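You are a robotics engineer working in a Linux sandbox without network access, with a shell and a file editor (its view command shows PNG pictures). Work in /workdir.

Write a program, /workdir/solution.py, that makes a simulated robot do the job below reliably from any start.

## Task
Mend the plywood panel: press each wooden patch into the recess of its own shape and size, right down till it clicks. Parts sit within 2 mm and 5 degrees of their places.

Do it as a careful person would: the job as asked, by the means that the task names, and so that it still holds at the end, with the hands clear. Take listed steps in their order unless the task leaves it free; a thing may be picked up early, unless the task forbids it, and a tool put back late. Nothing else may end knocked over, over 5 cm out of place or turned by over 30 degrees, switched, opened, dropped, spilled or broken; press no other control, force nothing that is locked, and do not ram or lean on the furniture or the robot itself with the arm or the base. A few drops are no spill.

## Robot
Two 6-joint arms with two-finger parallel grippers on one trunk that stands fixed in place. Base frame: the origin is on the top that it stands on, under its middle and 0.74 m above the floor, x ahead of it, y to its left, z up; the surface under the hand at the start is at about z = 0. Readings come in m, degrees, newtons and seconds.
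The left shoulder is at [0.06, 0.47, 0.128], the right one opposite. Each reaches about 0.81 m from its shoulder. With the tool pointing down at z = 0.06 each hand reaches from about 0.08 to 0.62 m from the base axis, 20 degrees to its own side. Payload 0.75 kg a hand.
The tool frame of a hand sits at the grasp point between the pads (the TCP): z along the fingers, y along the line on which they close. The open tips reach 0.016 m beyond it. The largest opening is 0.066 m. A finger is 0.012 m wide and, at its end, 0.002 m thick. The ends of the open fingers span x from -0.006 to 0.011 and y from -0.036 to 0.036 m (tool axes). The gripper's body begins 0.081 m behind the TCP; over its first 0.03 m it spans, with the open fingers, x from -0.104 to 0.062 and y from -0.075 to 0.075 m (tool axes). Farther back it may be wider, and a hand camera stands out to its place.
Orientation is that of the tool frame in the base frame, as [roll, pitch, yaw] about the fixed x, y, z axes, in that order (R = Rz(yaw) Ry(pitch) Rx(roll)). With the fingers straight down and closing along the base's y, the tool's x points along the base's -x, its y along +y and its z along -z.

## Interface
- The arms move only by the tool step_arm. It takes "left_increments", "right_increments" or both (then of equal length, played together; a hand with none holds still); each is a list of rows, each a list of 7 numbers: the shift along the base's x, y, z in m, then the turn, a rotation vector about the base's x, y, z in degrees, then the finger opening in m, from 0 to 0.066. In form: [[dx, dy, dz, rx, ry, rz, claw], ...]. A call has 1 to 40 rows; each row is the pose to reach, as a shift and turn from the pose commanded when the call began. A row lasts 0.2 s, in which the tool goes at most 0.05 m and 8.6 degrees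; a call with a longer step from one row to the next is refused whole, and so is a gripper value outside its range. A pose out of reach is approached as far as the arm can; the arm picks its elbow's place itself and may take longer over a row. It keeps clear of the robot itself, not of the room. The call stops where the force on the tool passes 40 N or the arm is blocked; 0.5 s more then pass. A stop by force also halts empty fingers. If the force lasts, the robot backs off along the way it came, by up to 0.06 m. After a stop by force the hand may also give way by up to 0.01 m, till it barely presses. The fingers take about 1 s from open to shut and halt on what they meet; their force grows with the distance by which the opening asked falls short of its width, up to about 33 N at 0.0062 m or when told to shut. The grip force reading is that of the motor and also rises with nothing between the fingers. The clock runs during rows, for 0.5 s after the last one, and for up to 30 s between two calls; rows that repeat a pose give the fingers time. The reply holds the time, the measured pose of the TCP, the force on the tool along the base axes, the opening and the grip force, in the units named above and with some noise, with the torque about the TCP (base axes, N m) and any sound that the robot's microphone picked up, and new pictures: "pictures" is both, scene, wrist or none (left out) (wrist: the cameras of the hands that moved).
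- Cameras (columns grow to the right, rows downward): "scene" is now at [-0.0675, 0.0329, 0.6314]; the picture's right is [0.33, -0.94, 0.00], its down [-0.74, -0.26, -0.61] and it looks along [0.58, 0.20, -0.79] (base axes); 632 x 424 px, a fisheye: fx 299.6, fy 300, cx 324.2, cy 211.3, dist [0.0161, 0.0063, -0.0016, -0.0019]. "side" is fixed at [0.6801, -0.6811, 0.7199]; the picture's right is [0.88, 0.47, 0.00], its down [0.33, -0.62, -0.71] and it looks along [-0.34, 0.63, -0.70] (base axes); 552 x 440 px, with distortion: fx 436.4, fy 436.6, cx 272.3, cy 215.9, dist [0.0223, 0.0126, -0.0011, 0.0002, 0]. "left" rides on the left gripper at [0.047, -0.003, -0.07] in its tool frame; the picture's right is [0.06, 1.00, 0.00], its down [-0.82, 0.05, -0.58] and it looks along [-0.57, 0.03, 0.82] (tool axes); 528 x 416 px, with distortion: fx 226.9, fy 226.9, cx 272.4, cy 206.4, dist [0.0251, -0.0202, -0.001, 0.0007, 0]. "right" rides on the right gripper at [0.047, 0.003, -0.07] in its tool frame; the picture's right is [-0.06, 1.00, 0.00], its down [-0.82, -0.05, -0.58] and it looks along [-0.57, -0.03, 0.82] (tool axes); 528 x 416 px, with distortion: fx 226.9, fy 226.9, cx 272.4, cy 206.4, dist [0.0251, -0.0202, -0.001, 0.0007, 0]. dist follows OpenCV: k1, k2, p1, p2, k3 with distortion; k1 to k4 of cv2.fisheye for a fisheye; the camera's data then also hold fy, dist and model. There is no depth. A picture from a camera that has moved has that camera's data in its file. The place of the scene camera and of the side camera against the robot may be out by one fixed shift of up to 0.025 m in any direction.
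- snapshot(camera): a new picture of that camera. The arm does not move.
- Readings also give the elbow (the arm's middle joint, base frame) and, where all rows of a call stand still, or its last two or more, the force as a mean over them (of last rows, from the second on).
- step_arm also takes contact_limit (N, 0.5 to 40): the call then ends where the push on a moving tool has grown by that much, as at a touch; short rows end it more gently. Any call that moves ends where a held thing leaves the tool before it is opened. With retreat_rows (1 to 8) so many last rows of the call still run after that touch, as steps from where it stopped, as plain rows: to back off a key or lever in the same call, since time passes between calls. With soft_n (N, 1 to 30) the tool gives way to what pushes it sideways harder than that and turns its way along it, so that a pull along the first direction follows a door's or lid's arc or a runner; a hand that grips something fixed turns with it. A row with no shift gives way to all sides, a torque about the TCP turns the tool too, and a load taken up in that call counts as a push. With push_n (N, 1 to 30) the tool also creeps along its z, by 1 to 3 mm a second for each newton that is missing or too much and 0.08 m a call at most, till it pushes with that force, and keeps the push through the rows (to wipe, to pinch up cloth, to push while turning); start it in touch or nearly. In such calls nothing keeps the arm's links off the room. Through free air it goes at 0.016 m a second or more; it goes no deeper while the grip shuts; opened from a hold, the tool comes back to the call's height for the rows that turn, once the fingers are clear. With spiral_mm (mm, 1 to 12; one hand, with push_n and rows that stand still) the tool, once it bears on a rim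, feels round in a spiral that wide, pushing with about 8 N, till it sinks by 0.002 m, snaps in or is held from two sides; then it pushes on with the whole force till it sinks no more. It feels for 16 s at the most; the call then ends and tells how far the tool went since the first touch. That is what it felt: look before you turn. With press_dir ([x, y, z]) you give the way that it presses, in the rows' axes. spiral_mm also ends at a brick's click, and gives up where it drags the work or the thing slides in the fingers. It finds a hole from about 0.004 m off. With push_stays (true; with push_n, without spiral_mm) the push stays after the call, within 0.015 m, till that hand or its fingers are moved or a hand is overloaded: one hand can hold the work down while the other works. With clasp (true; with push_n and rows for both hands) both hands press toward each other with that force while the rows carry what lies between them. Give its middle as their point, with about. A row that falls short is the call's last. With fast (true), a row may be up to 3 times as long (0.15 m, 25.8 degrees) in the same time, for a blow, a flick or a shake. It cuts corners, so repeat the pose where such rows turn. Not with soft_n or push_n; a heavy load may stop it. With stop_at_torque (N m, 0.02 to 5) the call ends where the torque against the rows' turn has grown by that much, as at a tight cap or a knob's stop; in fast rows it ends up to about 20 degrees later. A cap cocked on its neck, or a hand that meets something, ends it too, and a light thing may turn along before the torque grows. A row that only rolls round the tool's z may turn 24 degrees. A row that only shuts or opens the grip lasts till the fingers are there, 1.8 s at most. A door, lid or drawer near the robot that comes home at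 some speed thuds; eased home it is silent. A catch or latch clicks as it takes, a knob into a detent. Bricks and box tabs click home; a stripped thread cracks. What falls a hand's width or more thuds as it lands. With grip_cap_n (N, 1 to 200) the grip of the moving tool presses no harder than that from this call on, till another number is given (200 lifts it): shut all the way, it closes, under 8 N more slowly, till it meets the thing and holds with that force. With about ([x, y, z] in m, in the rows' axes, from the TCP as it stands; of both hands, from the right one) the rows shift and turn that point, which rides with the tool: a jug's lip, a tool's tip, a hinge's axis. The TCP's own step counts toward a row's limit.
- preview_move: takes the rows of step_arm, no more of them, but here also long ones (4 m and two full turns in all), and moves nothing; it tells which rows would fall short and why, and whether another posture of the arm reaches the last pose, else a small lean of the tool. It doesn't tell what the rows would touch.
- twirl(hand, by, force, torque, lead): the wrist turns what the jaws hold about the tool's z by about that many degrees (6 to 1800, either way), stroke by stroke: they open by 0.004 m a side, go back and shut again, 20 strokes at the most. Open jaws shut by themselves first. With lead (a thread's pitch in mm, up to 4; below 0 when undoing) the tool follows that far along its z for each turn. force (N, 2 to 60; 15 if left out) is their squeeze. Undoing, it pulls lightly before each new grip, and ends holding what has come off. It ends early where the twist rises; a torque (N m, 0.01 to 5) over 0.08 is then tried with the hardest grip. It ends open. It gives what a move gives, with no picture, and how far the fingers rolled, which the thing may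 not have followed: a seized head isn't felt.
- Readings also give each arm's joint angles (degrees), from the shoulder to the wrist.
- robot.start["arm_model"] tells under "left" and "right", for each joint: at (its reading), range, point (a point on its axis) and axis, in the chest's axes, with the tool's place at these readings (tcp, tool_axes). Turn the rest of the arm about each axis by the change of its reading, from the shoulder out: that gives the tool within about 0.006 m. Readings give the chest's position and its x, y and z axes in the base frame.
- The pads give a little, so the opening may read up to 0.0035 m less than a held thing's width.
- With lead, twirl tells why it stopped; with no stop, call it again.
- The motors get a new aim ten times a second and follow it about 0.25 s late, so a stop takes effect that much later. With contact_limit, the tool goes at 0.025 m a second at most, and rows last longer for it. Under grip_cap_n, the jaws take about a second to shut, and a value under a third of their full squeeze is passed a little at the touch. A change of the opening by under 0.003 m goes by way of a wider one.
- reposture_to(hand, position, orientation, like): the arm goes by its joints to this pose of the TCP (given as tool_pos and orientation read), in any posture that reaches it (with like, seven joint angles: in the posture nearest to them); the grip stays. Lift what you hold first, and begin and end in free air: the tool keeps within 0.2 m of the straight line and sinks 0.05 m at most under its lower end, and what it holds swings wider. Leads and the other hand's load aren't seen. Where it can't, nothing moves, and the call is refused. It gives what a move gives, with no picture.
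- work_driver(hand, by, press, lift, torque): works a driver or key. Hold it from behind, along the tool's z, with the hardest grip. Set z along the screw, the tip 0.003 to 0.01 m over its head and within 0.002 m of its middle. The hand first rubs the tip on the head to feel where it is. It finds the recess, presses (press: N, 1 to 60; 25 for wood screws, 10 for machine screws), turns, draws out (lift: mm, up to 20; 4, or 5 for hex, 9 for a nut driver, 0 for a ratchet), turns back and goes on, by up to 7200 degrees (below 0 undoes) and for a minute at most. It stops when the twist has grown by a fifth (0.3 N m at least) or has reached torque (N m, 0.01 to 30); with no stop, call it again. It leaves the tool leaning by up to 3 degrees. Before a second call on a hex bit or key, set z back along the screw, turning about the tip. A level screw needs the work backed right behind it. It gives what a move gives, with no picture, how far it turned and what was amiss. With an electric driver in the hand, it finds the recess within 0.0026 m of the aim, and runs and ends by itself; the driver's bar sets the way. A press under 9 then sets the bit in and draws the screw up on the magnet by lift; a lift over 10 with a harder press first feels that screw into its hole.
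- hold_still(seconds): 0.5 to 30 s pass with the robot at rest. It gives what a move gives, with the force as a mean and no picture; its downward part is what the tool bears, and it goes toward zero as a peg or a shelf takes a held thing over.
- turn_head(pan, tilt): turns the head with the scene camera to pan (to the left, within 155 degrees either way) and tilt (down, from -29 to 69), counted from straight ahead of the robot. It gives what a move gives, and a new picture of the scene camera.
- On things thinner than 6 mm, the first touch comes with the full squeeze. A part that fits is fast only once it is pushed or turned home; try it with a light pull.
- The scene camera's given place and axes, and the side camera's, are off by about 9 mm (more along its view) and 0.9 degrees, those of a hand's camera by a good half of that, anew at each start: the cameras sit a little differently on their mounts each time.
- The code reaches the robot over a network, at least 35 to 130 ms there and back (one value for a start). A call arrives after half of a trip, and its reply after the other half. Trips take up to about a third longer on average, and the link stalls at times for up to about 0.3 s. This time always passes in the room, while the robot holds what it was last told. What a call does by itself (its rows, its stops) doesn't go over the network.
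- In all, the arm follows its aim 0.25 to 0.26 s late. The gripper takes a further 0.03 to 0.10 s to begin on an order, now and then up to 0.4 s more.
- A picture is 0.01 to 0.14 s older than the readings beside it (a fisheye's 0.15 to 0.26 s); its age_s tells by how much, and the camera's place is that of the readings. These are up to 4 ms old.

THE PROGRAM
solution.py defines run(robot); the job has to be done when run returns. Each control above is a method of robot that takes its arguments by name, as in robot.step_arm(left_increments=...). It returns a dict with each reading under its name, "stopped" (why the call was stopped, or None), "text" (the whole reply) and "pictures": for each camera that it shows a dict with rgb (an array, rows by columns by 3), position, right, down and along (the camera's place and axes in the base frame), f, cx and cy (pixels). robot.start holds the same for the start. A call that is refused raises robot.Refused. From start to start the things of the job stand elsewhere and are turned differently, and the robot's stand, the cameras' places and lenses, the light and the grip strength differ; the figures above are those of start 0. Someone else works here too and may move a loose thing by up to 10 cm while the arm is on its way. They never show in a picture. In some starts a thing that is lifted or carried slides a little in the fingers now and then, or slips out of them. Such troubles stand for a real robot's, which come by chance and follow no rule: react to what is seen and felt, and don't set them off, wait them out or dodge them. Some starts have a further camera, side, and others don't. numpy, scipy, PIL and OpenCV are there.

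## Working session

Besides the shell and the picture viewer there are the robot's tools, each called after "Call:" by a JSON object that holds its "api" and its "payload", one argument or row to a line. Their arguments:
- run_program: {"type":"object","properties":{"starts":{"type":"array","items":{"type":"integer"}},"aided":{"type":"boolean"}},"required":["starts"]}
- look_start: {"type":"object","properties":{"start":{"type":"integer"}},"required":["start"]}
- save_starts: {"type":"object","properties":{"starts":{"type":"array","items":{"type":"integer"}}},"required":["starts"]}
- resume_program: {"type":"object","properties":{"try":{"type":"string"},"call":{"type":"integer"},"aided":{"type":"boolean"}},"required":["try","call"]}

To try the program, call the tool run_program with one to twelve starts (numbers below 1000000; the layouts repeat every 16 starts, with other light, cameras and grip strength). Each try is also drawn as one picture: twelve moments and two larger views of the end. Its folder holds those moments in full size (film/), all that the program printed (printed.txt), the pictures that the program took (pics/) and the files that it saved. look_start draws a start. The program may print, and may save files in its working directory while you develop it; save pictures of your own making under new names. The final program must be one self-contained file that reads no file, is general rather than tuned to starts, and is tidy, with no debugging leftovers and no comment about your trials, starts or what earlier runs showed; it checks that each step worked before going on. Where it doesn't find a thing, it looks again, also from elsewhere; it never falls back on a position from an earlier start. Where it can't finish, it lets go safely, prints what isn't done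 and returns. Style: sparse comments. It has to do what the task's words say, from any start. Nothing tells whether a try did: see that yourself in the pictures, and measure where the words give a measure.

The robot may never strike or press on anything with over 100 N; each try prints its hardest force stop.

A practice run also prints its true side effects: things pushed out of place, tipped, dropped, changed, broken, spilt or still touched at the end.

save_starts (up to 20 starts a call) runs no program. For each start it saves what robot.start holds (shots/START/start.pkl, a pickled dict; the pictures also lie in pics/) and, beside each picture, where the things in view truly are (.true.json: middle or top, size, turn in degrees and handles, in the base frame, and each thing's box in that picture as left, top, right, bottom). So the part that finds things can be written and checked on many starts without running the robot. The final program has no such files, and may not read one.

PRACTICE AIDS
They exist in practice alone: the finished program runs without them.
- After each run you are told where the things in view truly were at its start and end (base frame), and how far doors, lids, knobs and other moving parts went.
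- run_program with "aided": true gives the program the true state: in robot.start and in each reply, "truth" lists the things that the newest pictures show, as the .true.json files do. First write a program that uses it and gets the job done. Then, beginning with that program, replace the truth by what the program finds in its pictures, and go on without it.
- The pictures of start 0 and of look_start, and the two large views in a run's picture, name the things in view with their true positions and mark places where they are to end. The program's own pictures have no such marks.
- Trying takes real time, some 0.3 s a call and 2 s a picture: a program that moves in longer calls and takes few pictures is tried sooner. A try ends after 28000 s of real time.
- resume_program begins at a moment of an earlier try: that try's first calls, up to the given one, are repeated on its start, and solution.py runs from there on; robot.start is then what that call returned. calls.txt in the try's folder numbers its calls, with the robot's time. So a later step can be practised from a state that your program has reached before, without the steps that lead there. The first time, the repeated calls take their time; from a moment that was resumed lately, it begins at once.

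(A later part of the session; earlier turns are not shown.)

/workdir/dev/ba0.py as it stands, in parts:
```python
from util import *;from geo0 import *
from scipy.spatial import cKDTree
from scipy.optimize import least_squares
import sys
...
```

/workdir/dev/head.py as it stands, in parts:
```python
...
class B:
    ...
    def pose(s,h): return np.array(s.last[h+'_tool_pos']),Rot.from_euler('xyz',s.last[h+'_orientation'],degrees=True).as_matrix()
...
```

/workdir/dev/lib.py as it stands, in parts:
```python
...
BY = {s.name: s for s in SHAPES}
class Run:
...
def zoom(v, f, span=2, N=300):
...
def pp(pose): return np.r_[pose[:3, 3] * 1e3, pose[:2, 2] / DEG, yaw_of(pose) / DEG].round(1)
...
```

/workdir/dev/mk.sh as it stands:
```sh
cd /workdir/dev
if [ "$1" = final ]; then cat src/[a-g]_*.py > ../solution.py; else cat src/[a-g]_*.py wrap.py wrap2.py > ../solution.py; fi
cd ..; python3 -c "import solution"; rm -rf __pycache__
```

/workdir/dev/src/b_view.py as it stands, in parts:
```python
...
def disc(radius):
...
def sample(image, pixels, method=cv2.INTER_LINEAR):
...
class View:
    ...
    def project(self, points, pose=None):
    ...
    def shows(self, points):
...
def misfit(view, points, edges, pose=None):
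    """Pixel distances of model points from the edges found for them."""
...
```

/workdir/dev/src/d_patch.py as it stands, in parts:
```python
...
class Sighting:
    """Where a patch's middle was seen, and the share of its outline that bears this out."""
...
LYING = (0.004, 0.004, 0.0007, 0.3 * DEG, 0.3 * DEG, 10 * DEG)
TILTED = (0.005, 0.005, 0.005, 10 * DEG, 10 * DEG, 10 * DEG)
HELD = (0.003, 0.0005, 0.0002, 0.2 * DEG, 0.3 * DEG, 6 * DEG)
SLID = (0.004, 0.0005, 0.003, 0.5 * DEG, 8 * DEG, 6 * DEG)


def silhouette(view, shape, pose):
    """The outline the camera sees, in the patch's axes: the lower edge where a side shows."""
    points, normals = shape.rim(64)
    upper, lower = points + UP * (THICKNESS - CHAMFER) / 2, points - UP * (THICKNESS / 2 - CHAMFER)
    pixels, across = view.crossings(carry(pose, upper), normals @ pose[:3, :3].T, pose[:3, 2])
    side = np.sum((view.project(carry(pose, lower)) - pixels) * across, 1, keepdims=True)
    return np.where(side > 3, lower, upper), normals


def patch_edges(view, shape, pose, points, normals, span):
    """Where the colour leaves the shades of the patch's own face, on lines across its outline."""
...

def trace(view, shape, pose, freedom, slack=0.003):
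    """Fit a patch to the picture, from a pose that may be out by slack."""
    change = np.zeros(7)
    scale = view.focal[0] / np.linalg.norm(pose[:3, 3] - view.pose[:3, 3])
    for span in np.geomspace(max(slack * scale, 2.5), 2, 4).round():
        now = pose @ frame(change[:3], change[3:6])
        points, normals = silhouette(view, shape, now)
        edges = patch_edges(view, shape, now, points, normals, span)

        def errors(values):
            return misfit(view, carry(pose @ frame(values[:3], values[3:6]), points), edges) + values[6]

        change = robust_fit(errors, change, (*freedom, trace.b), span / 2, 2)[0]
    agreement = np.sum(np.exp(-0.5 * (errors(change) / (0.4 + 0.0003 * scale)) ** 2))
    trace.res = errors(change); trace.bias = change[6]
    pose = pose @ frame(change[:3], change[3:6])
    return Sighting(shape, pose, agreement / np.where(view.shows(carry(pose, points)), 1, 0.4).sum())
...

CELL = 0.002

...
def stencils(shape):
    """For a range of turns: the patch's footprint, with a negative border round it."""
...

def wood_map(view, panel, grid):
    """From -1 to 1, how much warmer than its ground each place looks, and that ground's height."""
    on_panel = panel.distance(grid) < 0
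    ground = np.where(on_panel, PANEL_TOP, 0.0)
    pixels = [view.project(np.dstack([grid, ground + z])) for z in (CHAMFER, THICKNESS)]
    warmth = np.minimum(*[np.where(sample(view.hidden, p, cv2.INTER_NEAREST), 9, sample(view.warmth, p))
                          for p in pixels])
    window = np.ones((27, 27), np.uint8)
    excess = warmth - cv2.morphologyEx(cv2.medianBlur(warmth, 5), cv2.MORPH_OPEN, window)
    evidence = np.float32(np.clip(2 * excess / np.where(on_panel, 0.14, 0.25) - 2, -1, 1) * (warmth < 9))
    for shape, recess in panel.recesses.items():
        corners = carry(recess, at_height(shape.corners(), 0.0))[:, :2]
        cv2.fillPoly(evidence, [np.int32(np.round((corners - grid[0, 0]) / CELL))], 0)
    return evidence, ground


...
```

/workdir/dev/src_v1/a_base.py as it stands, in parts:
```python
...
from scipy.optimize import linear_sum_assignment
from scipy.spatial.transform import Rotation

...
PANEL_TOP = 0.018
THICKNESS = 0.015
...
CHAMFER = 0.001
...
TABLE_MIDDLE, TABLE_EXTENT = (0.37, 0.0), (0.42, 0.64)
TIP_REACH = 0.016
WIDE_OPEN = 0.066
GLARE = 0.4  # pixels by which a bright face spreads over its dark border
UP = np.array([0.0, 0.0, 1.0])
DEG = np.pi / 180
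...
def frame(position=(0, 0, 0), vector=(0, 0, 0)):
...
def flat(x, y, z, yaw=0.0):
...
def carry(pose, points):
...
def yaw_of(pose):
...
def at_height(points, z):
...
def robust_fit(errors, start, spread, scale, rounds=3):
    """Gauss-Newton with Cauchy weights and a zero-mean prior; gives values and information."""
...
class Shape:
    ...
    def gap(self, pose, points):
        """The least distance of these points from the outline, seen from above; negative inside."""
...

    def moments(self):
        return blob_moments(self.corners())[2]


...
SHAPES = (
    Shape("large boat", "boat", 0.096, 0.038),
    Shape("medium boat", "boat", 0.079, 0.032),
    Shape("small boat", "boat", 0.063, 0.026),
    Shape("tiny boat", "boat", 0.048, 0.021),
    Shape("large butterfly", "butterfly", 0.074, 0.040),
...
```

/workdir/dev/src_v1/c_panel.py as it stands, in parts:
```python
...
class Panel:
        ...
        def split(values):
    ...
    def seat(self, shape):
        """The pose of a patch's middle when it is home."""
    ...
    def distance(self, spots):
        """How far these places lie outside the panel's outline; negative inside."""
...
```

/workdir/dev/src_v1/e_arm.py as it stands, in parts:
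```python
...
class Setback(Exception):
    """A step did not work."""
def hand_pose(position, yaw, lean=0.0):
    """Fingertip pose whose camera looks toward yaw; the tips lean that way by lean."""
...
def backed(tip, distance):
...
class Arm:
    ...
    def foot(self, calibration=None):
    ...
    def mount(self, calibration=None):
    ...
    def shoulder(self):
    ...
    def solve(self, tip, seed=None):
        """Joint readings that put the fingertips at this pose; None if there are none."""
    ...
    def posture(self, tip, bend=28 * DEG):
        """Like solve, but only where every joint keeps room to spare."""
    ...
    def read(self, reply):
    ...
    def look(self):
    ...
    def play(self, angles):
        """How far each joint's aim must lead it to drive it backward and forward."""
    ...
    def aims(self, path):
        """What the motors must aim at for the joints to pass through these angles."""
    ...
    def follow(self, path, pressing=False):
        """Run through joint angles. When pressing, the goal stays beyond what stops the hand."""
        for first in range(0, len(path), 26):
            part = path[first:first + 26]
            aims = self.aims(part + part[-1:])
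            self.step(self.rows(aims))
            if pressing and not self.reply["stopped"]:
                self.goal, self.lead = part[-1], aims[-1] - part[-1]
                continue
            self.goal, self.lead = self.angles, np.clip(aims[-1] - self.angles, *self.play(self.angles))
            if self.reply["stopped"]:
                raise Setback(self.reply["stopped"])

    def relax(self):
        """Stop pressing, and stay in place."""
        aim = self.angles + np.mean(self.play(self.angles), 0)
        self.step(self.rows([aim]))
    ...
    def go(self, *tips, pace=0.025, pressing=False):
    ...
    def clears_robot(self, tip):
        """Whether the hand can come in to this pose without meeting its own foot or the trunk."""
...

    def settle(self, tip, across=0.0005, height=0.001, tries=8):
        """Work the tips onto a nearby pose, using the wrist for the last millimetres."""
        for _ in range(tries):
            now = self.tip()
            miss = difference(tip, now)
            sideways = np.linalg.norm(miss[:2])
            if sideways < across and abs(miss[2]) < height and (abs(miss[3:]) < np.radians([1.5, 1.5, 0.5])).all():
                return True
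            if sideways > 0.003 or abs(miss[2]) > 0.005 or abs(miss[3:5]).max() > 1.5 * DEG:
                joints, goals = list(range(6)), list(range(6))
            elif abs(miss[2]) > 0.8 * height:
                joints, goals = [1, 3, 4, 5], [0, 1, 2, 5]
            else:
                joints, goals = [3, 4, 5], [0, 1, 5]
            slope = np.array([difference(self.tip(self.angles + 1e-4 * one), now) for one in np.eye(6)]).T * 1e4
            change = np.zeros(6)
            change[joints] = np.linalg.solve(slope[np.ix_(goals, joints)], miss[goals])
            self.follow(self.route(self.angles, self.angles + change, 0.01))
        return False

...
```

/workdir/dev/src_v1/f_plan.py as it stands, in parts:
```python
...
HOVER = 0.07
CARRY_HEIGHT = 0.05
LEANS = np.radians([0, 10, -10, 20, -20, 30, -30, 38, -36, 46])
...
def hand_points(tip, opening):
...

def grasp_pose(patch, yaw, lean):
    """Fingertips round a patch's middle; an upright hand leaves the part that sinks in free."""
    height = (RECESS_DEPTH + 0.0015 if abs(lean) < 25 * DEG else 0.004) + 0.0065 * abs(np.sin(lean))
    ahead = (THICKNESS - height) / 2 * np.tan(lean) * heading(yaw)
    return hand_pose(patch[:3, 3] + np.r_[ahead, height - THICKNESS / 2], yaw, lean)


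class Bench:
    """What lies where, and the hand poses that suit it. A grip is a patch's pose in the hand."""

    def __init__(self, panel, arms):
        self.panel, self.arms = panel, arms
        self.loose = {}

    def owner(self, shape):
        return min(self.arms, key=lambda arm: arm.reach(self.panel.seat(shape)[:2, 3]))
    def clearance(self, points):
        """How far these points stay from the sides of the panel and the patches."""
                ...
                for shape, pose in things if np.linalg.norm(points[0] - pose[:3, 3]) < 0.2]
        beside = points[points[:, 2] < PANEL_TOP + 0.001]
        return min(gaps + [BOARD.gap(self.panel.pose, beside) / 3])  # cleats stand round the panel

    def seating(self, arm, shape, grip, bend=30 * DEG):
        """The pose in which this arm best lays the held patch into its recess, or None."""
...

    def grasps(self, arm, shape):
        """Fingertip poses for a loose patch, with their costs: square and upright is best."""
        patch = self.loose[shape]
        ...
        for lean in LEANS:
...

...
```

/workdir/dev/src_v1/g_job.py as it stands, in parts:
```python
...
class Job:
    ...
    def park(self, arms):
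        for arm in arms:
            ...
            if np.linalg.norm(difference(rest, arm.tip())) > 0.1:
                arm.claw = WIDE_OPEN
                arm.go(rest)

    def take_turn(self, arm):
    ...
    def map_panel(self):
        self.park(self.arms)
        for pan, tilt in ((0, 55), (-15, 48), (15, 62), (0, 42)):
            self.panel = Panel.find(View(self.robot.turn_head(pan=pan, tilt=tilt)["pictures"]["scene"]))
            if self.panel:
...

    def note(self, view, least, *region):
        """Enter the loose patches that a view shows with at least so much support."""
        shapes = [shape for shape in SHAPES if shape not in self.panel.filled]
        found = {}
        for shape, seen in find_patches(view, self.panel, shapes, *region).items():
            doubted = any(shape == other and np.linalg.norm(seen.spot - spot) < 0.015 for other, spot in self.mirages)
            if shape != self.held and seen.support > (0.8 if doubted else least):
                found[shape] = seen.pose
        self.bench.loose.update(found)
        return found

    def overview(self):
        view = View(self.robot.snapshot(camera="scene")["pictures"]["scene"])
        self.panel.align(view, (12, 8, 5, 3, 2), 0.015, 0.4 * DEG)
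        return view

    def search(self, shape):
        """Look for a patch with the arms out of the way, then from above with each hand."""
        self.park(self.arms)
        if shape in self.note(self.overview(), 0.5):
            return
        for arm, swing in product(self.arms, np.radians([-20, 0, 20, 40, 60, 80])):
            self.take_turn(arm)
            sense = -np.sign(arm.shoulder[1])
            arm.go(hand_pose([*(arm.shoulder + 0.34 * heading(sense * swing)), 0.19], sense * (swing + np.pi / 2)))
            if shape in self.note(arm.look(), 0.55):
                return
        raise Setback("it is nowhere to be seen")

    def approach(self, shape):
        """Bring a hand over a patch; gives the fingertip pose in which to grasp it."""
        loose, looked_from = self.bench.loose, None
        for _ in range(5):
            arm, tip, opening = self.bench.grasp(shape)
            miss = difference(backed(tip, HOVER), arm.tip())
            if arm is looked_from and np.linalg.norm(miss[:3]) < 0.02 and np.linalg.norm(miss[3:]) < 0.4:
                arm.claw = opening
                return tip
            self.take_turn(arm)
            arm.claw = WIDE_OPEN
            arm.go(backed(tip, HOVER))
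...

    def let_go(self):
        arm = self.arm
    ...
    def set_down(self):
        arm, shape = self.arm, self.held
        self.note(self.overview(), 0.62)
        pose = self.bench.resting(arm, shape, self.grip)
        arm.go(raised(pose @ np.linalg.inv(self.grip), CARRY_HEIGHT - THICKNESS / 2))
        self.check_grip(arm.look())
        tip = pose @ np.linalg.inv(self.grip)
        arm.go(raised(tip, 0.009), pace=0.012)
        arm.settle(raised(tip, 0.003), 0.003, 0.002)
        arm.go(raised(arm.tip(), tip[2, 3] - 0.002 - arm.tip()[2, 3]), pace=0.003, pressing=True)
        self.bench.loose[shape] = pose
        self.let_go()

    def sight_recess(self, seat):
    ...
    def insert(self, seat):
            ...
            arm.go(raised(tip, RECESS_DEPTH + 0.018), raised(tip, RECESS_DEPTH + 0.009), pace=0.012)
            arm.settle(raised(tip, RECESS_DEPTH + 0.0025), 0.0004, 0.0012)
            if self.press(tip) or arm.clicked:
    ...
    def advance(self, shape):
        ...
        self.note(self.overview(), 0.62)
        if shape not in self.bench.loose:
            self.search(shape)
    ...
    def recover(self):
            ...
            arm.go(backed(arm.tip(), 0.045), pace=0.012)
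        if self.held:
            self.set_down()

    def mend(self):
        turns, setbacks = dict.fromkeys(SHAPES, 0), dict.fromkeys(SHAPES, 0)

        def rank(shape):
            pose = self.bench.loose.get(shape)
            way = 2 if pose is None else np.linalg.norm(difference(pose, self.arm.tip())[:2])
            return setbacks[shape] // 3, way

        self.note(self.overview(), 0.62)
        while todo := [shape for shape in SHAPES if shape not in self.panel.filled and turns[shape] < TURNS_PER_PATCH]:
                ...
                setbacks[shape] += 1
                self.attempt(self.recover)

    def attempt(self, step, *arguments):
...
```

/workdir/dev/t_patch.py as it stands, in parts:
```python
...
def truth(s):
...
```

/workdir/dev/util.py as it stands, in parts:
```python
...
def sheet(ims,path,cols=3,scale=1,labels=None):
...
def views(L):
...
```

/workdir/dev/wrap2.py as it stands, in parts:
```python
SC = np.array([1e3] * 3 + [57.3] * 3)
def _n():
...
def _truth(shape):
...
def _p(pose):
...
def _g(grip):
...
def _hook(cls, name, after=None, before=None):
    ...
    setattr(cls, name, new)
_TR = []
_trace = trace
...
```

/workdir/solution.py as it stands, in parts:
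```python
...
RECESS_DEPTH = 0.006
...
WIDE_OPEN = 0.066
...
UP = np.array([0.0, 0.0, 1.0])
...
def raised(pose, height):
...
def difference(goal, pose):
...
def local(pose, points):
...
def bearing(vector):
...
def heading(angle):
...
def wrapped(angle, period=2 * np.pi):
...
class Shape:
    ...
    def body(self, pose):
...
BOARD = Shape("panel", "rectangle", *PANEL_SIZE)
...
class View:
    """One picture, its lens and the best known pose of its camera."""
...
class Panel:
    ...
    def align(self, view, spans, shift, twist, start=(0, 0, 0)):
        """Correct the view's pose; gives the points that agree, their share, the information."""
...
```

```bash
cd /workdir/dev && python3 - <<'EOF'
p='src/a_base.py'; s=open(p).read()
s=s.replace("WIDE_OPEN = 0.066\n","PAD_OFFSET = 0.003\nWIDE_OPEN = 0.066\n")
s=s.replace('''    def moments(self):
''','''    def girth(self):
        """The opening of fingers that hold it squarely across its middle."""
        return self.width / 2 + 0.003 if self.kind == "butterfly" else self.width - 0.0013

    def moments(self):
''')
s=s.replace("from scipy.spatial.transform","from scipy.spatial import cKDTree\nfrom scipy.spatial.transform")
open(p,'w').write(s)

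p='src/d_patch.py'; s=open(p).read()
s=s.replace('''SLID = (0.004, 0.0005, 0.003, 0.5 * DEG, 8 * DEG, 6 * DEG)
''','''SUNK = (0.003, 0.0005, 0.003, 0.2 * DEG, 0.3 * DEG, 6 * DEG)
TIPPED = (0.004, 0.0005, 0.003, 0.5 * DEG, 8 * DEG, 6 * DEG)
''')
s=s.replace("    return np.where(side > 3, lower, upper), normals","    return np.where(side > 3, lower, upper) - 0.15 * CHAMFER * normals, normals")
a=s.index('def trace('); b=s.index('CELL = 0.002')
s=s[:a]+'''def trace(views, shape, pose, freedom, slack=0.003):
    """Fit a patch to the pictures, from a pose that may be out by slack."""
    change = np.zeros(6)
    scale = views[0].focal[0] / np.linalg.norm(pose[:3, 3] - views[0].pose[:3, 3])
    for span in np.geomspace(max(slack * scale, 2.5), 2, 4).round():
        now = pose @ frame(change[:3], change[3:])
        outlines = [(view, *silhouette(view, shape, now)) for view in views]
        found = [(view, points, patch_edges(view, shape, now, points, normals, span))
                 for view, points, normals in outlines]

        def errors(values):
            moved = pose @ frame(values[:3], values[3:])
            return np.concatenate([misfit(view, carry(moved, points), edges) for view, points, edges in found])

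        change = robust_fit(errors, change, freedom, span / 2, 2)[0]
    agreement = np.sum(np.exp(-0.5 * (errors(change) / (0.4 + 0.0003 * scale)) ** 2))
    expected = sum(np.where(view.shows(carry(now, points)), 1, 0.4).sum() for view, points, _ in found)
    return Sighting(shape, pose @ frame(change[:3], change[3:]), agreement / expected)


def best_trace(views, shape, poses, freedom, slack=0.003):
    return max((trace(views, shape, pose, freedom, slack) for pose in poses), key=lambda fit: fit.support)


'''+s[b:]
a=s.index('def wood_map(')
s=s[:a]+'''class WoodMap:
    """A view seen from above: from -1 to 1, how much warmer than its ground each place looks."""

    def __init__(self, view, panel, middle=TABLE_MIDDLE, extent=TABLE_EXTENT):
        low, high = np.subtract(middle, extent), np.add(middle, extent)
        self.grid = np.stack(np.meshgrid(np.arange(low[0], high[0], CELL), np.arange(low[1], high[1], CELL)), -1)
        on_panel = panel.distance(self.grid) < 0
        self.ground = np.where(on_panel, PANEL_TOP, 0.0)
        pixels = [view.project(np.dstack([self.grid, self.ground + z])) for z in (CHAMFER, THICKNESS)]
        warmth = np.minimum(*[np.where(sample(view.hidden, p, cv2.INTER_NEAREST), 9, sample(view.warmth, p))
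                              for p in pixels])
        excess = warmth - cv2.morphologyEx(cv2.medianBlur(warmth, 5), cv2.MORPH_OPEN, np.ones((27, 27), np.uint8))
        self.wood = np.float32(np.clip(2 * excess / np.where(on_panel, 0.14, 0.25) - 2, -1, 1) * (warmth < 9))
        for shape, recess in panel.recesses.items():
            corners = carry(recess, at_height(shape.corners(), 0.0))[:, :2]
            cv2.fillPoly(self.wood, [np.int32(np.round((corners - low) / CELL))], 0)
        self.mask = cv2.morphologyEx(np.uint8(self.wood > 0), cv2.MORPH_OPEN, disc(2))

    def matches(self, shape, least):
        """Flat poses in which the shape covers wood and is bordered by none."""
        yaws, kernels = zip(*stencils(shape))
        for left, top, width, height, _ in cv2.connectedComponentsWithStats(self.mask)[2][1:]:
            window = np.s_[max(top - 12, 0):top + height + 12, max(left - 12, 0):left + width + 12]
            match = np.array([cv2.filter2D(self.wood[window], -1, kernel, borderType=cv2.BORDER_REPLICATE)
                              for kernel in kernels])
            for _ in range(3):
                if match.max() < least:
                    break
                best, row, column = np.unravel_index(match.argmax(), match.shape)
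                spot = self.grid[window][row, column]
                match[:, np.linalg.norm(self.grid[window] - spot, axis=2) < shape.length / 2] = 0
                yield flat(*spot, self.ground[window][row, column] + THICKNESS / 2, yaws[best])


def find_patches(view, panel, shapes, *region):
    """Sightings of patches that lie flat, the best first; no two overlap."""
    wood = WoodMap(view, panel, *region)
    fits = [trace([view], shape, pose, LYING) for shape in shapes for pose in wood.matches(shape, 0.45)]
    taken, found = [(shape, panel.seat(shape)) for shape in panel.filled], []
    for fit in sorted(fits, key=lambda fit: -fit.support - fit.shape.length):
        if all(shape.gap(pose, fit.spot[None]) > fit.shape.width / 5 for shape, pose in taken):
            taken.append((fit.shape, fit.pose))
            found.append(fit)
    return found


def find_tilted(views, panel, shape, spot):
    """The best sighting near a spot of a patch that may lean on something or lie in any recess."""
    poses = [flat(*spot, THICKNESS / 2)]
    poses += [pose for view in views for pose in WoodMap(view, panel, spot, 0.1).matches(shape, 0.3)]
    starts = [flat(*pose[:2, 3], z, yaw_of(pose)) for pose in poses for z in (0.012, 0.021, 0.03)]
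    for other, recess in panel.recesses.items():
        if other not in panel.filled and np.linalg.norm(recess[:2, 3] - spot) < 0.1:
            starts += [panel.seat(other) @ frame((along * other.length, 0, 0)) for along in (0, -0.3, -0.15, 0.15, 0.3)]
    fits = sorted((trace(views, shape, start, TILTED, 0.007) for start in starts), key=lambda fit: -fit.support)
    return best_trace(views, shape, [fit.pose for fit in fits[:6]], TILTED)
'''
open(p,'w').write(s)
EOF
cat > a5.py <<'EOF'
from lib import *
import time
R = Run(10); ims = []; lab = []
W = R.panel.pose @ np.linalg.inv(flat(0.35, -0.03, PANEL_TOP, np.pi / 2 * np.sign(yaw_of(R.panel.pose))))
for n in sorted(R.noted):
    if n > 1480: break
    v = R.view(n); reg = R.noted[n][4]; R.panel.filled = {BY[k] for k in R.noted[n][3]}
    if not reg and n % 3: continue
    t = time.time(); F = find_patches(v, R.panel, [s for s in SHAPES if s not in R.panel.filled], *reg); o = f'{n} {"w" if n in R.looks else "S"} {time.time()-t:.1f}s'
    for f in F:
        tt = v.truth.get(f.shape.name); e = np.linalg.norm(carry(W, np.array(tt['centre']))[:2] - f.spot) * 1e3 if tt else 999
        if f.support > 0.42 or e < 8: o += f' |{"!" if e > 8 else " "}{"".join(w[:2] for w in f.shape.name.split())} {f.support*100:.0f}' + (f' e{e:.1f}' if e < 8 else '')
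    print(o)
EOF
python3 a5.py
```

```text
33 S 1.3s | labu 93 e0.6 | mebo 92 e1.5 | smbo 87 e1.1 | tibo 82 e0.2 | smbu 81 e1.2 | labo 73 e2.6 | laro 77 e0.9 | smro 70 e0.4
36 w 0.4s | smbo 85 e1.0 | mero 77 e0.8
102 w 0.2s | smbo 87 e2.1
105 w 0.1s | smbo 88 e0.3
129 S 1.2s | mebo 93 e1.3 | labo 87 e0.9 | labu 85 e0.7 | smbu 83 e1.2 | tibo 81 e0.5 | laro 78 e0.7 | mero 76 e0.8 | smro 68 e0.1 |!mero 54
131 w 0.2s | tibo 94 e1.3 |!tibo 44
153 S 1.6s | labu 93 e0.2 | labo 87 e1.2 | mebo 85 e0.6 | smbu 73 e1.5 | mero 74 e1.1 |!tibo 63 | smro 66 e0.1 |!smro 49 |!smro 46
198 w 0.1s | tibo 77 e0.7
201 w 0.1s | tibo 86 e0.2
223 w 0.3s | smro 89 e0.5
234 S 0.7s | mebo 92 e1.1 | labu 93 e0.6 | smbu 79 e1.3 | laro 78 e0.5 |!smro 71 |!smro 64
497 w 0.1s | smro 67 e3.8 |!smro 58
500 w 0.1s | smro 83 e0.3 |!smro 47
504 w 0.2s | labu 92 e0.2
555 S 0.8s | mebo 92 e0.9 | labo 86 e0.8 | laro 81 e1.0 | mero 74 e0.7 |!smro 63 |!mebo 43
558 w 0.2s | smbu 92 e0.6 | laro 75 e1.1
612 w 0.4s | smbu 79 e0.3 | smro 75 e2.8 |!mebo 54
615 w 0.3s | smbu 95 e0.2 | labu 43 e1.4
642 S 0.5s | mebo 93 e1.2 | labu 79 e4.5 | labo 73 e1.1 | laro 77 e0.5
646 w 0.2s | labu 47 e1.4
648 S 1.2s | mebo 89 e1.2 | labo 88 e0.6 | mero 74 e0.7 |!mero 51 |!mero 48 |!mero 44
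719 w 0.2s | smro 56 e1.0 |!smro 55 |!smro 50 |!smro 48
723 w 0.1s | labo 82 e1.2
732 S 0.9s | mebo 93 e1.3 | labu 78 e4.5 | laro 77 e0.5 | mero 77 e0.7 |!labo 66 |!mebo 54 |!mebo 52
741 S 1.2s | mebo 93 e0.6 | laro 82 e0.1 | mero 73 e1.2 |!mero 63 |!smro 56 |!mebo 47 |!labu 47 |!mebo 45 |!labu 42 | smro 43 e1.4
762 S 0.8s | mebo 92 e0.7 | laro 81 e0.6 | mero 72 e0.7 |!smro 54 |!mebo 47 |!mebo 45 |!smro 47 |!smro 46 |!mero 44
773 w 0.2s | mebo 90 e0.6 | laro 92 e1.2
783 S 0.5s | mebo 93 e1.3 | labu 80 e3.1 | mero 72 e0.6 |!mebo 60 |!laro 55
1037 w 0.3s | laro 96 e0.1 | smro 62 e1.1 | labo 54 e1.1
1040 w 0.3s | laro 77 e0.5 | smro 61 e0.6 | labu 33 e1.9
1045 w 0.3s | smro 65 e0.8 | labu 57 e2.3 | labo 51 e1.7
1047 S 1.2s | mebo 92 e1.1 | laro 96 e0.7 | mero 71 e0.4 | smro 66 e1.1 |!labo 44 |!smro 44 |!smro 44
1054 w 0.4s | laro 85 e0.6 | smro 60 e0.6 |!labo 46 | labu 46 e1.6
1080 S 0.4s | mebo 92 e1.1 | labu 79 e3.0 | mero 77 e0.8
1083 w 0.3s | smro 46 e0.8
1087 w 0.1s | mebo 86 e0.5
1118 w 0.1s | mero 85 e1.0
1326 w 0.2s | mero 85 e1.0
1329 w 0.1s | mero 68 e0.3 | smro 56 e0.5
1338 w 0.2s | mero 80 e0.3 | smro 64 e0.6
1347 w 0.2s | mero 83 e0.0 | smro 60 e0.6
1390 w 0.3s | smro 83 e1.4 | mero 77 e1.1
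1392 S 0.4s | labu 79 e3.1 | mero 73 e0.5 |!smro 50 |!smro 45
1432 w 0.1s | mero 82 e0.8 | smro 55 e1.1
1464 S 0.2s | labu 80 e3.1 |!smro 49
1470 w 0.2s | labo 58 e1.2 | labu 56 e2.5 | smro 61 e0.6 |!smro 43
1476 w 0.3s |!smro 46
```

```bash
cd /workdir/dev && python3 - <<'EOF'
def sub(s, a, b):
    assert s.count(a) == 1, (s.count(a), a)
    return s.replace(a, b)
p='src/e_arm.py'; s=open(p).read()
s=sub(s,'''            if pressing and not self.reply["stopped"]:
                self.goal, self.lead = part[-1], aims[-1] - part[-1]
                continue
            self.goal, self.lead = self.angles, np.clip(aims[-1] - self.angles, *self.play(self.angles))
            if self.reply["stopped"]:
                raise Setback(self.reply["stopped"])
''','''            if self.reply["stopped"]:
                self.goal, self.lead = self.angles, np.zeros(6)
                raise Setback(self.reply["stopped"])
            self.goal = part[-1] if pressing else self.angles
            self.lead = np.clip(aims[-1] - self.goal, *self.play(self.goal))
''')
s=sub(s,'''    def settle(self, tip, across=0.0005, height=0.001, tries=8):
        """Work the tips onto a nearby pose, using the wrist for the last millimetres."""
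        for _ in range(tries):
''','''    def settle(self, tip, across, height):
        """Work the tips onto a nearby pose, using the wrist for the last millimetres."""
        for leeway in np.linspace(1, 1.8, 9):
''')
s=sub(s,'''            if sideways < across and abs(miss[2]) < height and (abs(miss[3:]) < np.radians([1.5, 1.5, 0.5])).all():
''','''            if (np.r_[sideways, abs(miss[2:])] < leeway * np.r_[across, height, 0.025, 0.025, 20 * across]).all():
''')
s=sub(s,"abs(miss[2]) > 0.8 * height:","abs(miss[2]) > leeway * height:")
s=s.rstrip('\n')+'\n\n\n'
open(p,'w').write(s)

p='src/f_plan.py'; s=open(p).read().lstrip('\n')
a=s.index('def grasp_pose'); b=s.index('class Bench')
s=s[:a]+'''def grasp_pose(yaw, lean, lift=0.0):
    """Fingertips round a patch's middle, in its axes; a steep hand leaves the part that sinks in free."""
    height = (RECESS_DEPTH + 0.001 if abs(lean) < 25 * DEG else 0.004) + 0.0065 * abs(np.sin(lean)) + lift
    ahead = (THICKNESS - height) / 2 * np.tan(lean) + PAD_OFFSET * np.cos(lean)
    return hand_pose([*(ahead * heading(yaw)), height - THICKNESS / 2], yaw, lean)


'''+s[b:]
s=sub(s,'''        self.loose = {}
''','''        self.loose = {}
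        self.shunned = []
''')
s=sub(s,'''        beside = points[points[:, 2] < PANEL_TOP + 0.001]
        return min(gaps + [BOARD.gap(self.panel.pose, beside) / 3])  # cleats stand round the panel
''','''        gaps.append(BOARD.gap(self.panel.pose, points[points[:, 2] < PANEL_TOP + 0.002]) / 3)  # room for its cleats
        return min(gaps) if points[:, 2].min() > 0.002 else 0.0
''')
a=s.index('    def grasps(')
s=s[:a]+'''    def hands(self, shape):
        """The arms, in the order in which they should try for a loose patch."""
        spot, owner = self.loose[shape][:2, 3], self.owner(shape)
        return sorted(self.arms, key=lambda arm: (max(arm.reach(spot), 0.56), arm is not owner))

    def grasps(self, arm, shape):
        """Fingertip poses for a loose patch, with their costs: square and upright is best."""
        patch = self.loose[shape]
        outward, reach = bearing(patch[:2, 3] - arm.shoulder), arm.reach(patch[:2, 3])
        for lean in LEANS:
            grip = np.linalg.inv(grasp_pose(0, lean))
            direct = abs(lean) < 25 * DEG and self.seating(arm, shape, grip, 42 * DEG) is not None
            for yaw, lift in product(np.arange(0, 360, 10) * DEG, (0, 0.0025)):
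                skew = 0 if shape.kind == "round" else abs(wrapped(yaw, np.pi))
                swivel = wrapped(yaw_of(patch) + yaw - outward)
                cramped = 0.135 + 0.045 * (abs(np.sin(swivel)) + np.sin(lean) * np.cos(swivel)) - reach
                cost = (abs(lean) + 1.5 * skew + 0.05 * abs(swivel)) / (10 * DEG) + 400 * (max(cramped, 0) + 2 * lift)
                if skew > DEG or not direct:
                    cost += 3 if arm is self.owner(shape) else 1.5
                yield cost, patch @ grasp_pose(yaw, lean, lift)

    def grasp(self, shape):
        """The arm, fingertip pose and opening with which to take a loose patch."""
        openings = np.arange(WIDE_OPEN, shape.girth() + 0.004, -0.004)[::-1]
        for arm in self.hands(shape):
            for _, tip in sorted(self.grasps(arm, shape), key=lambda option: option[0]):
                if arm.posture(tip) is None or arm.posture(backed(tip, HOVER)) is None:
                    continue
                room = [min(self.clearance(hand_points(tip, opening)), 0.008) for opening in openings]
                if max(room) > 0.002 and arm.clears_robot(tip):
                    return arm, tip, openings[np.argmax(room)]
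        raise Setback("no hand can get at it")

    def resting(self, arm, shape, grip, clutter):
        """A free place on the table for the held patch, as handy as can be for its owner."""
        owner, here = self.owner(shape), arm.tip()[:2, 3]
        spots = np.array(list(product(np.arange(0.07, 0.62, 0.015), np.arange(-0.5, 0.5, 0.02))))
        spots = spots[(self.panel.distance(spots) > shape.width / 2 + 0.027) & (arm.reach(spots) > 0.22)]
        taken = np.vstack([clutter, *self.shunned, *(other.body(pose)[:, :2] for other, pose in self.loose.items())])
        spots = spots[cKDTree(taken).query(spots)[0] > shape.length / 2 + 0.025]
        trunk = np.linalg.norm(spots - arm.foot()[:2, 3], axis=1)
        costs = (np.maximum(abs(owner.reach(spots) - 0.37) - 0.13, 0) + np.maximum(arm.reach(spots) - 0.52, 0)
                 + 2 * np.maximum(0.135 - trunk, 0) + 0.3 * np.maximum(0.07 - self.panel.distance(spots), 0)
                 + 0.05 * np.linalg.norm(spots - here, axis=1))
        for spot in spots[np.argsort(costs)]:
            for angle in np.radians([0, 180, 20, 160, -20, 200]):
                pose = flat(*spot, THICKNESS / 2, bearing(spot - arm.shoulder) + angle)
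                tip = pose @ np.linalg.inv(grip)
                if (arm.posture(tip, 36 * DEG) is not None and arm.posture(backed(tip, HOVER)) is not None
                        and self.clearance(raised(pose, 0.003)[:3, 3] + shape.body(pose) - pose[:3, 3]) > 0.0085
                        and self.clearance(hand_points(raised(tip, 0.005), arm.opening + 0.012)) > 0.003
                        and arm.clears_robot(tip)):
                    return pose
        raise Setback("there is no free place for it")


'''
s=sub(s,"self.clearance(raised(pose, 0.003)[:3, 3] + shape.body(pose) - pose[:3, 3])","self.clearance(shape.body(raised(pose, 0.003)))")
open(p,'w').write(s)

p='src/d_patch.py'; s=open(p).read().rstrip('\n')+'\n\n\n'; open(p,'w').write(s)

p='src/g_job.py'; s=open(p).read().lstrip('\n')
s=sub(s,'''                arm.claw = WIDE_OPEN
                arm.go(rest)
''','''                arm.go(rest)
''')
a=s.index('    def note('); b=s.index('    def let_go')
s=s[:a]+'''    def note(self, view, least, *region):
        """Enter the loose patches that a view shows with at least so much support."""
        shapes = [shape for shape in SHAPES if shape not in self.panel.filled]
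        found = {}
        for seen in find_patches(view, self.panel, shapes, *region):
            doubted = not region and any(shape == seen.shape and np.linalg.norm(seen.spot - spot) < 0.015
                                         for shape, spot in self.mirages)
            if seen.support > (0.75 if doubted else least):
                found.setdefault(seen.shape, seen.pose)
        self.bench.loose.update(found)
        return found

    def overview(self):
        view = View(self.robot.snapshot(camera="scene")["pictures"]["scene"])
        self.panel.align(view, (12, 8, 5, 3, 2), 0.015, 0.4 * DEG)
        return view

    def search(self, shape):
        """Look for a patch with the arms out of the way, then from above with each hand."""
        self.park(self.arms)
        if shape in self.note(self.overview(), 0.4):
            return
        for arm, swing in product(self.arms, np.radians([-20, 0, 20, 40, 60, 80])):
            self.take_turn(arm)
            sense = -np.sign(arm.shoulder[1])
            arm.claw = WIDE_OPEN
            arm.go(hand_pose([*(arm.shoulder + 0.34 * heading(sense * swing)), 0.19], sense * (swing + np.pi / 2)))
            if shape in self.note(arm.look(), 0.5):
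                return
        self.mirages.clear()
        raise Setback("it is nowhere to be seen")

    def inspect(self, shape):
        """Place a patch from close by; one that does not seem to lie flat is seen from two sides."""
        arm, loose = self.arm, self.bench.loose
        view, known = arm.look(), loose[shape]
        if shape in self.note(view, 0.62, known[:2, 3], 0.14):
            return
        seen = trace([view], shape, known, LYING)
        if seen.support < 0.62:
            aside = arm.tip()[:2, 3] + 0.05 * heading(bearing(known[:2, 3] - arm.shoulder) + np.pi / 2) * [[1], [-1]]
            spot = min(aside, key=lambda spot: abs(abs(bearing(spot - arm.shoulder)) - 35 * DEG))
            arm.go(frame([*(spot - arm.tip()[:2, 3]), 0]) @ arm.tip())
            seen = find_tilted([view, arm.look()], self.panel, shape, known[:2, 3])
        if seen.support < 0.52:
            self.mirages.append((shape, loose.pop(shape)[:2, 3]))
            raise Setback("it is not where it was seen")
        loose[shape] = seen.pose

    def approach(self, shape):
        """Bring a hand over a patch; gives the fingertip pose in which to grasp it."""
        looked_from = None
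        for _ in range(5):
            self.take_turn(self.bench.hands(shape)[0])
            arm, tip, opening = self.bench.grasp(shape)
            miss = difference(backed(tip, HOVER), arm.tip())
            if arm is looked_from and np.linalg.norm(miss[:3]) < 0.02 and np.linalg.norm(miss[3:]) < 0.4:
                arm.claw = opening
                return tip
            self.take_turn(arm)
            arm.claw = WIDE_OPEN
            arm.go(backed(tip, HOVER))
            self.inspect(shape)
            looked_from = arm
        raise Setback("it does not stay in one place")

    def pick(self, shape):
        tip = self.approach(shape)
        arm = self.arm
        arm.go(backed(tip, 0.02), pace=0.015)
        arm.settle(backed(tip, 0.018), 0.0025, 0.005)
        arm.settle(tip, 0.001, 0.0008)
        seen = trace([arm.look()], shape, self.bench.loose[shape], LYING, 0.005)
        if seen.support < 0.35 or np.linalg.norm(difference(tip, arm.tip())[:3]) > 0.007:
            raise Setback("the fingers are not round it")
        arm.grip(0)
        if not arm.holding:
            raise Setback("the fingers shut on nothing")
        del self.bench.loose[shape]
        facing = bearing(np.cross(arm.tip()[:3, 1] @ seen.pose[:3, :3], UP))
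        skew = 0 if shape.kind == "round" else wrapped(facing, np.pi)
        self.held, self.grip = shape, np.linalg.inv(arm.tip()) @ seen.pose @ flat(0, 0, 0, facing - skew)
        self.grip[1, 3] = 0
        lifted = raised(backed(arm.tip(), 0.02), 0.02)
        arm.go(backed(arm.tip(), 0.02), raised(lifted, max(CARRY_HEIGHT - lifted[2, 3], 0)), pace=0.012)
        self.check_grip(arm.look(), np.linspace(0, skew, 1 + int(abs(skew) / (5 * DEG))))

    def check_grip(self, view, twists=(0, -0.1, 0.1)):
        """Measure the grip anew; a patch counts as sunk or tipped only on clear evidence."""
        if not self.arm.holding:
            raise Setback("it slipped out of the fingers")
        poses = [self.arm.tip() @ self.grip @ flat(x, 0, 0, twist) for x in (0, -0.004, 0.004) for twist in twists]
        best = best_trace([view], self.held, poses, HELD)
        sunk = [best.pose @ frame((x, 0, z)) for x in (0, 0.003) for z in (0.003, -0.002, -0.006)]
        tipped = [pose @ frame(vector=(0, pitch, 0)) for pose in sunk for pitch in (-0.2, 0.2)]
        for starts, freedom, margin in ((sunk, SUNK, 0.1), (tipped, TIPPED, 0.18)):
            fit = best_trace([view], self.held, starts, freedom)
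            if fit.support > best.support + margin:
                best = fit
        self.grip = np.linalg.inv(self.arm.tip()) @ best.pose

    def grip_suits_recess(self):
        """Whether the patch is held squarely, with its underside clear of the fingertips."""
        fingers = local(self.grip, hand_points(np.eye(4), self.arm.opening))
        square = self.grip[1, 1] > np.cos(12 * DEG) and abs(self.arm.opening - self.held.girth()) < 0.003
        return square and -self.grip[2, 2] > np.cos(25 * DEG) and 0.004 < fingers[:, 2].min() + THICKNESS / 2 < 0.013

'''+s[b:]
s=sub(s,'''        self.note(self.overview(), 0.62)
        pose = self.bench.resting(arm, shape, self.grip)
''','''        wood = WoodMap(self.overview(), self.panel)
        clutter = wood.grid[(wood.mask > 0) & (self.panel.distance(wood.grid) > 0.006)]
        pose = self.bench.resting(arm, shape, self.grip, clutter)
''')
s=sub(s,'''        arm.go(raised(tip, 0.009), pace=0.012)
''','''        self.bench.shunned.append(pose[:2, 3])
        arm.go(raised(tip, 0.009), pace=0.012)
''')
s=sub(s,'''        self.bench.loose[shape] = pose
        self.let_go()
''','''        self.bench.shunned.pop()
        self.bench.loose[shape] = pose
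        self.let_go()
''')
s=sub(s,"raised(tip, RECESS_DEPTH + 0.0025), 0.0004, 0.0012)","raised(tip, RECESS_DEPTH + 0.004), 0.0005, 0.0025)")
s=sub(s,'''        self.note(self.overview(), 0.62)
        if shape not in self.bench.loose:''','''        if shape not in self.bench.loose:''')
s=sub(s,'''        if self.held:
            self.set_down()
''','''        if self.held:
            self.set_down()

    def put_away(self):
        """As a last resort, lower the held patch where it is and let go."""
        arm = self.arm
        corners = self.held.body(arm.tip() @ self.grip)
        ground = PANEL_TOP + THICKNESS - RECESS_DEPTH if self.panel.distance(corners[:, :2]).min() < 0 else 0.003
        arm.go(raised(arm.tip(), ground - corners[:, 2].min()), pace=0.005)
        self.bench.loose[self.held] = flat(*corners.mean(0)[:2], THICKNESS / 2)
        self.let_go()
''')
s=sub(s,'''                self.attempt(self.recover)
''','''                if not self.attempt(self.recover) and self.held:
                    self.attempt(self.put_away)
''')
s=sub(s,"return setbacks[shape] // 3, way","return setbacks[shape] // 2, way")
s=sub(s,"        self.note(self.overview(), 0.62)\n        while","        self.park(self.arms)\n        self.note(self.overview(), 0.55)\n        while")
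open(p,'w').write(s)

p='wrap2.py'; s=open(p).read()
a=s.index('_TR = []')
s=s[:a]+'''_TR = []; _BT = []; _FP = []
_trace = trace; _best_trace = best_trace; _find_patches = find_patches; _find_tilted = find_tilted
def trace(*a, **k):
    r = _trace(*a, **k); _TR.append(r); del _TR[:-20]; return r
def best_trace(*a, **k):
    r = _best_trace(*a, **k); _BT.append(r); del _BT[:-20]; return r
def find_patches(*a, **k):
    r = _find_patches(*a, **k); _FP[:] = r; return r
def find_tilted(views, panel, shape, spot):
    r = _find_tilted(views, panel, shape, spot); note('tilted', _n(), shape.name, spot); print(f'  [{_n()}] TILTED {r.support:.2f}', _p(r.pose), _truth(shape)); return r
_hook(Arm, 'look', lambda s, v: note('look', _n(), s.side, v.pose, s.tip(), s.opening))
_hook(Arm, 'settle', lambda s, r, tip, a, h: a < 0.002 and print(f'    [{_n()}] settle', r, _n() - s._n0, difference(s.tip(), tip) * SC), lambda s, *a: setattr(s, '_n0', _n()))
_hook(Arm, 'learn', None, lambda s, q, cam, info: len(s.sightings) > 3 and print(f'  [{_n()}] cal', s.side, len(s.sightings), difference(cam, s.tip() @ s.mount()) * SC))
_hook(Job, 'map_panel', lambda s, r: (note('cal', {a.side: (a.calibration, a.sightings) for a in s.arms}, s.panel.pose, {k.name: p for k, p in s.panel.recesses.items()}),
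      [print(a.side, a.calibration * np.r_[[57.3] * 6, SC, SC]) for a in s.arms]))
_hook(Job, 'advance', None, lambda s, sh: print(f'[{_n()}] t={s.arm.reply["time_s"]} == {sh.name}'))
_hook(Job, 'note', lambda s, r, v, least, *reg: (note('note', _n(), v.pose, [k.name for k in s.panel.filled], reg), print(f'  [{_n()}] seen', ', '.join(f'{x.shape.name} {x.support:.2f}' for x in _FP if x.support > 0.45))))
_hook(Bench, 'grasp', lambda s, r, sh: print(f'  [{_n()}] grasp', r[0].side, 'patch', _p(s.loose[sh]), 'r', round(r[0].reach(r[1][:2, 3]), 3), 'lean', round(np.arcsin(r[1][2, 0]) / -DEG), 'open', round(r[2] * 1e3), np.degrees(r[0].solve(r[1])).round(), f'{_hook.dt:.1f}s'))
_hook(Bench, 'resting', lambda s, r, *a: print(f'  [{_n()}] rest', _p(r), f'{_hook.dt:.1f}s'))
_hook(Arm, 'grip', lambda s, r, o: o == 0 and print(f'  [{_n()}] shut', s.opening, 'seen', round(_TR[-1].support, 2), _g(np.linalg.inv(s.tip()) @ _TR[-1].pose), 'z', round(_TR[-1].pose[2, 3] * 1e3, 1)))
def _cg(s, r, v, *a):
    note('grip', _n(), s.held.name, s._g0, s.grip); d = abs(_g(s.grip) - _g(s._g0))
    print(f'  [{_n()}] grip', _g(s.grip), [round(float(f.support), 2) for f in _BT[-3:]], 'SLID' * bool(d[:3].max() > 1.5 or d[3] > 2), s.arm.opening, _truth(s.held))
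_hook(Job, 'check_grip', _cg, lambda s, v, *a: setattr(s, '_g0', s.grip))
_hook(Job, 'sight_recess', lambda s, r, seat: print(f'  [{_n()}] drift', difference(r, seat) * SC))
_hook(Job, 'press', lambda s, r, tip: print(f'  [{_n()}] press', r, 'CLICK' * s.arm.clicked, _n() - s._n0, difference(s.arm.tip(), tip) * SC, s.arm.reply[s.arm.side + '_force']), lambda s, *a: setattr(s, '_n0', _n()))
_hook(Job, 'search', None, lambda s, sh: print(f'  [{_n()}] SEARCH'))
TURNS_PER_PATCH = 7
'''
open(p,'w').write(s)
EOF
sh mk.sh; python3 -m pyflakes ../solution.py 2>&1 | head
cat > a6.py <<'EOF'
from lib import *
import time
R = Run(10); ims = []; lab = []
for ns, name, spot in (((1040, 1045), 'large butterfly', (.16, .02)), ((1045, 1470), 'large butterfly', (.16, .02)), ((1045, 1054), 'large boat', (.22, .03)), ((1329, 1326), 'large boat', (.22, .03)), ((1045, 1054), 'medium boat', (.22, .03)), ((1045, 1054), 'tiny boat', (.22, .03))):
    V = [R.view(n) for n in ns]; R.panel.filled = {BY[k] for k in R.noted[ns[0]][3]}; t = time.time()
    f = find_tilted(V, R.panel, BY[name], np.array(spot)); tt = V[0].truth.get(name)
    print(ns, name, round(f.support, 2), pp(f.pose), tt and (tt['centre'], tt['yaw'], tt['tilt']), round(time.time() - t, 1))
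    ims += [zoom(v, f) for v in V]
sheet(ims, 'a1.png', 6, 0.88)
EOF
python3 a6.py
```

```text
python3.13: No module named pyflakes
(1040, 1045) large butterfly 0.7 [159.5  22.3  16.2  -0.   12.8  91.9] ([0.153, 0.008, 0.015], -87.0, 13) 0.5
(1045, 1470) large butterfly 0.85 [159.6  22.3  16.4  -0.3  13.1  92. ] ([0.153, 0.008, 0.015], -87.0, 13) 0.4
(1045, 1054) large boat 0.78 [220.3  27.7  19.   -4.4   5.5  95.2] ([0.215, 0.015, 0.017], -84.0, 144) 0.6
(1329, 1326) large boat 0.21 [162.1 -13.   22.1  -0.9  15.1  92.2] ([0.215, 0.015, 0.017], -84.0, 144) 0.3
(1045, 1054) medium boat 0.54 [215.3  21.1  25.9 -10.7  -7.2 100.6] ([0.435, 0.401, 0.008], 17.0, 0) 0.7
(1045, 1054) tiny boat 0.39 [151.2 -10.1  14.6   8.   -9.7  98.4] ([0.432, -0.14, 0.02], -91.0, 0) 0.9
```

View /workdir/pics/a1.png

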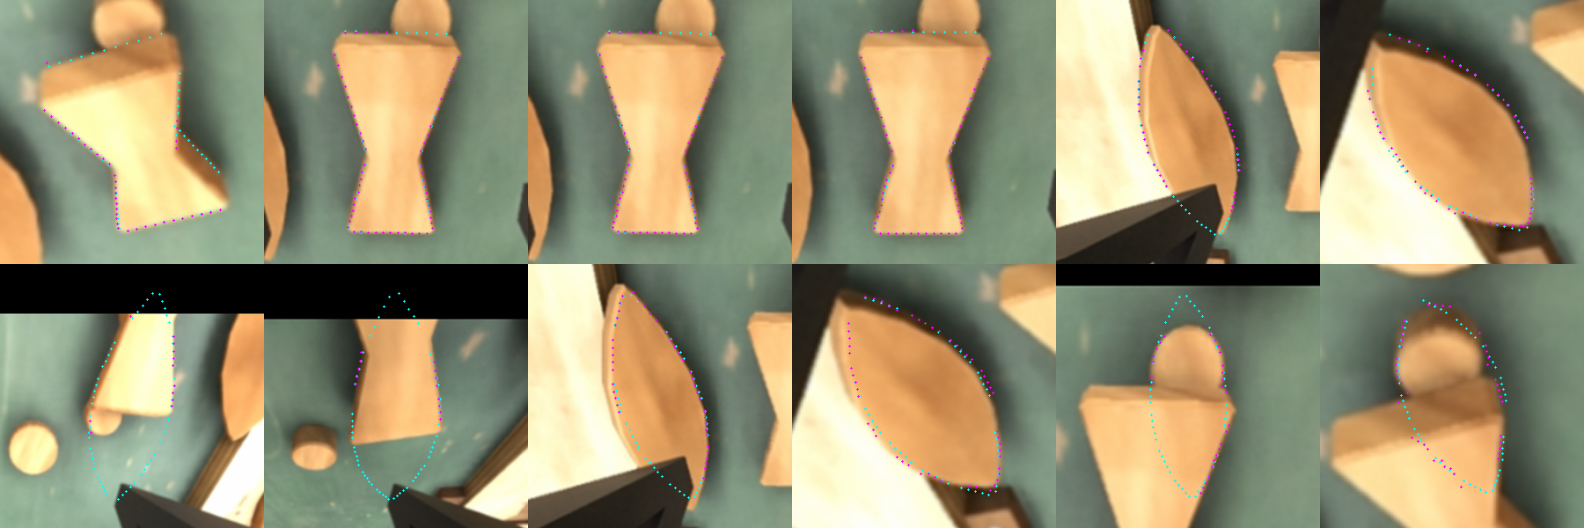

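```bash
cd /workdir/dev && python3 - <<'EOF'
p='src/d_patch.py'; s=open(p).read()
a='''    return best_trace(views, shape, [fit.pose for fit in fits[:6]], TILTED)
'''
assert a in s
s=s.replace(a,'''    tilts = [frame(vector=(roll, pitch, 0)) for roll in (0, -0.3, 0.3, -0.6, 0.6) for pitch in (0, -0.3, 0.3)]
    best = best_trace(views, shape, [fit.pose @ tilt for fit in fits[:5] for tilt in tilts], TILTED, 0.005)
    return trace(views, shape, best.pose, TILTED)
''')
open(p,'w').write(s)
EOF
python3 a6.py; sh mk.sh
```

```text
(1040, 1045) large butterfly 0.69 [159.5  22.3  16.2  -0.1  12.8  91.9] ([0.153, 0.008, 0.015], -87.0, 13) 1.4
(1045, 1470) large butterfly 0.85 [159.6  22.3  16.4  -0.3  13.1  92. ] ([0.153, 0.008, 0.015], -87.0, 13) 1.2
(1045, 1054) large boat 0.78 [220.3  27.7  19.   -4.4   5.6  95.2] ([0.215, 0.015, 0.017], -84.0, 144) 1.6
(1329, 1326) large boat 0.2 [157.1   4.3  17.2 -31.1 -19.5  95.8] ([0.215, 0.015, 0.017], -84.0, 144) 1.1
(1045, 1054) medium boat 0.57 [215.2  22.5  28.7   5.1 -13.4 101.9] ([0.435, 0.401, 0.008], 17.0, 0) 1.6
(1045, 1054) tiny boat 0.47 [151.9  -9.2  18.4  46.7 -17.4  88.7] ([0.432, -0.14, 0.02], -91.0, 0) 1.8
```

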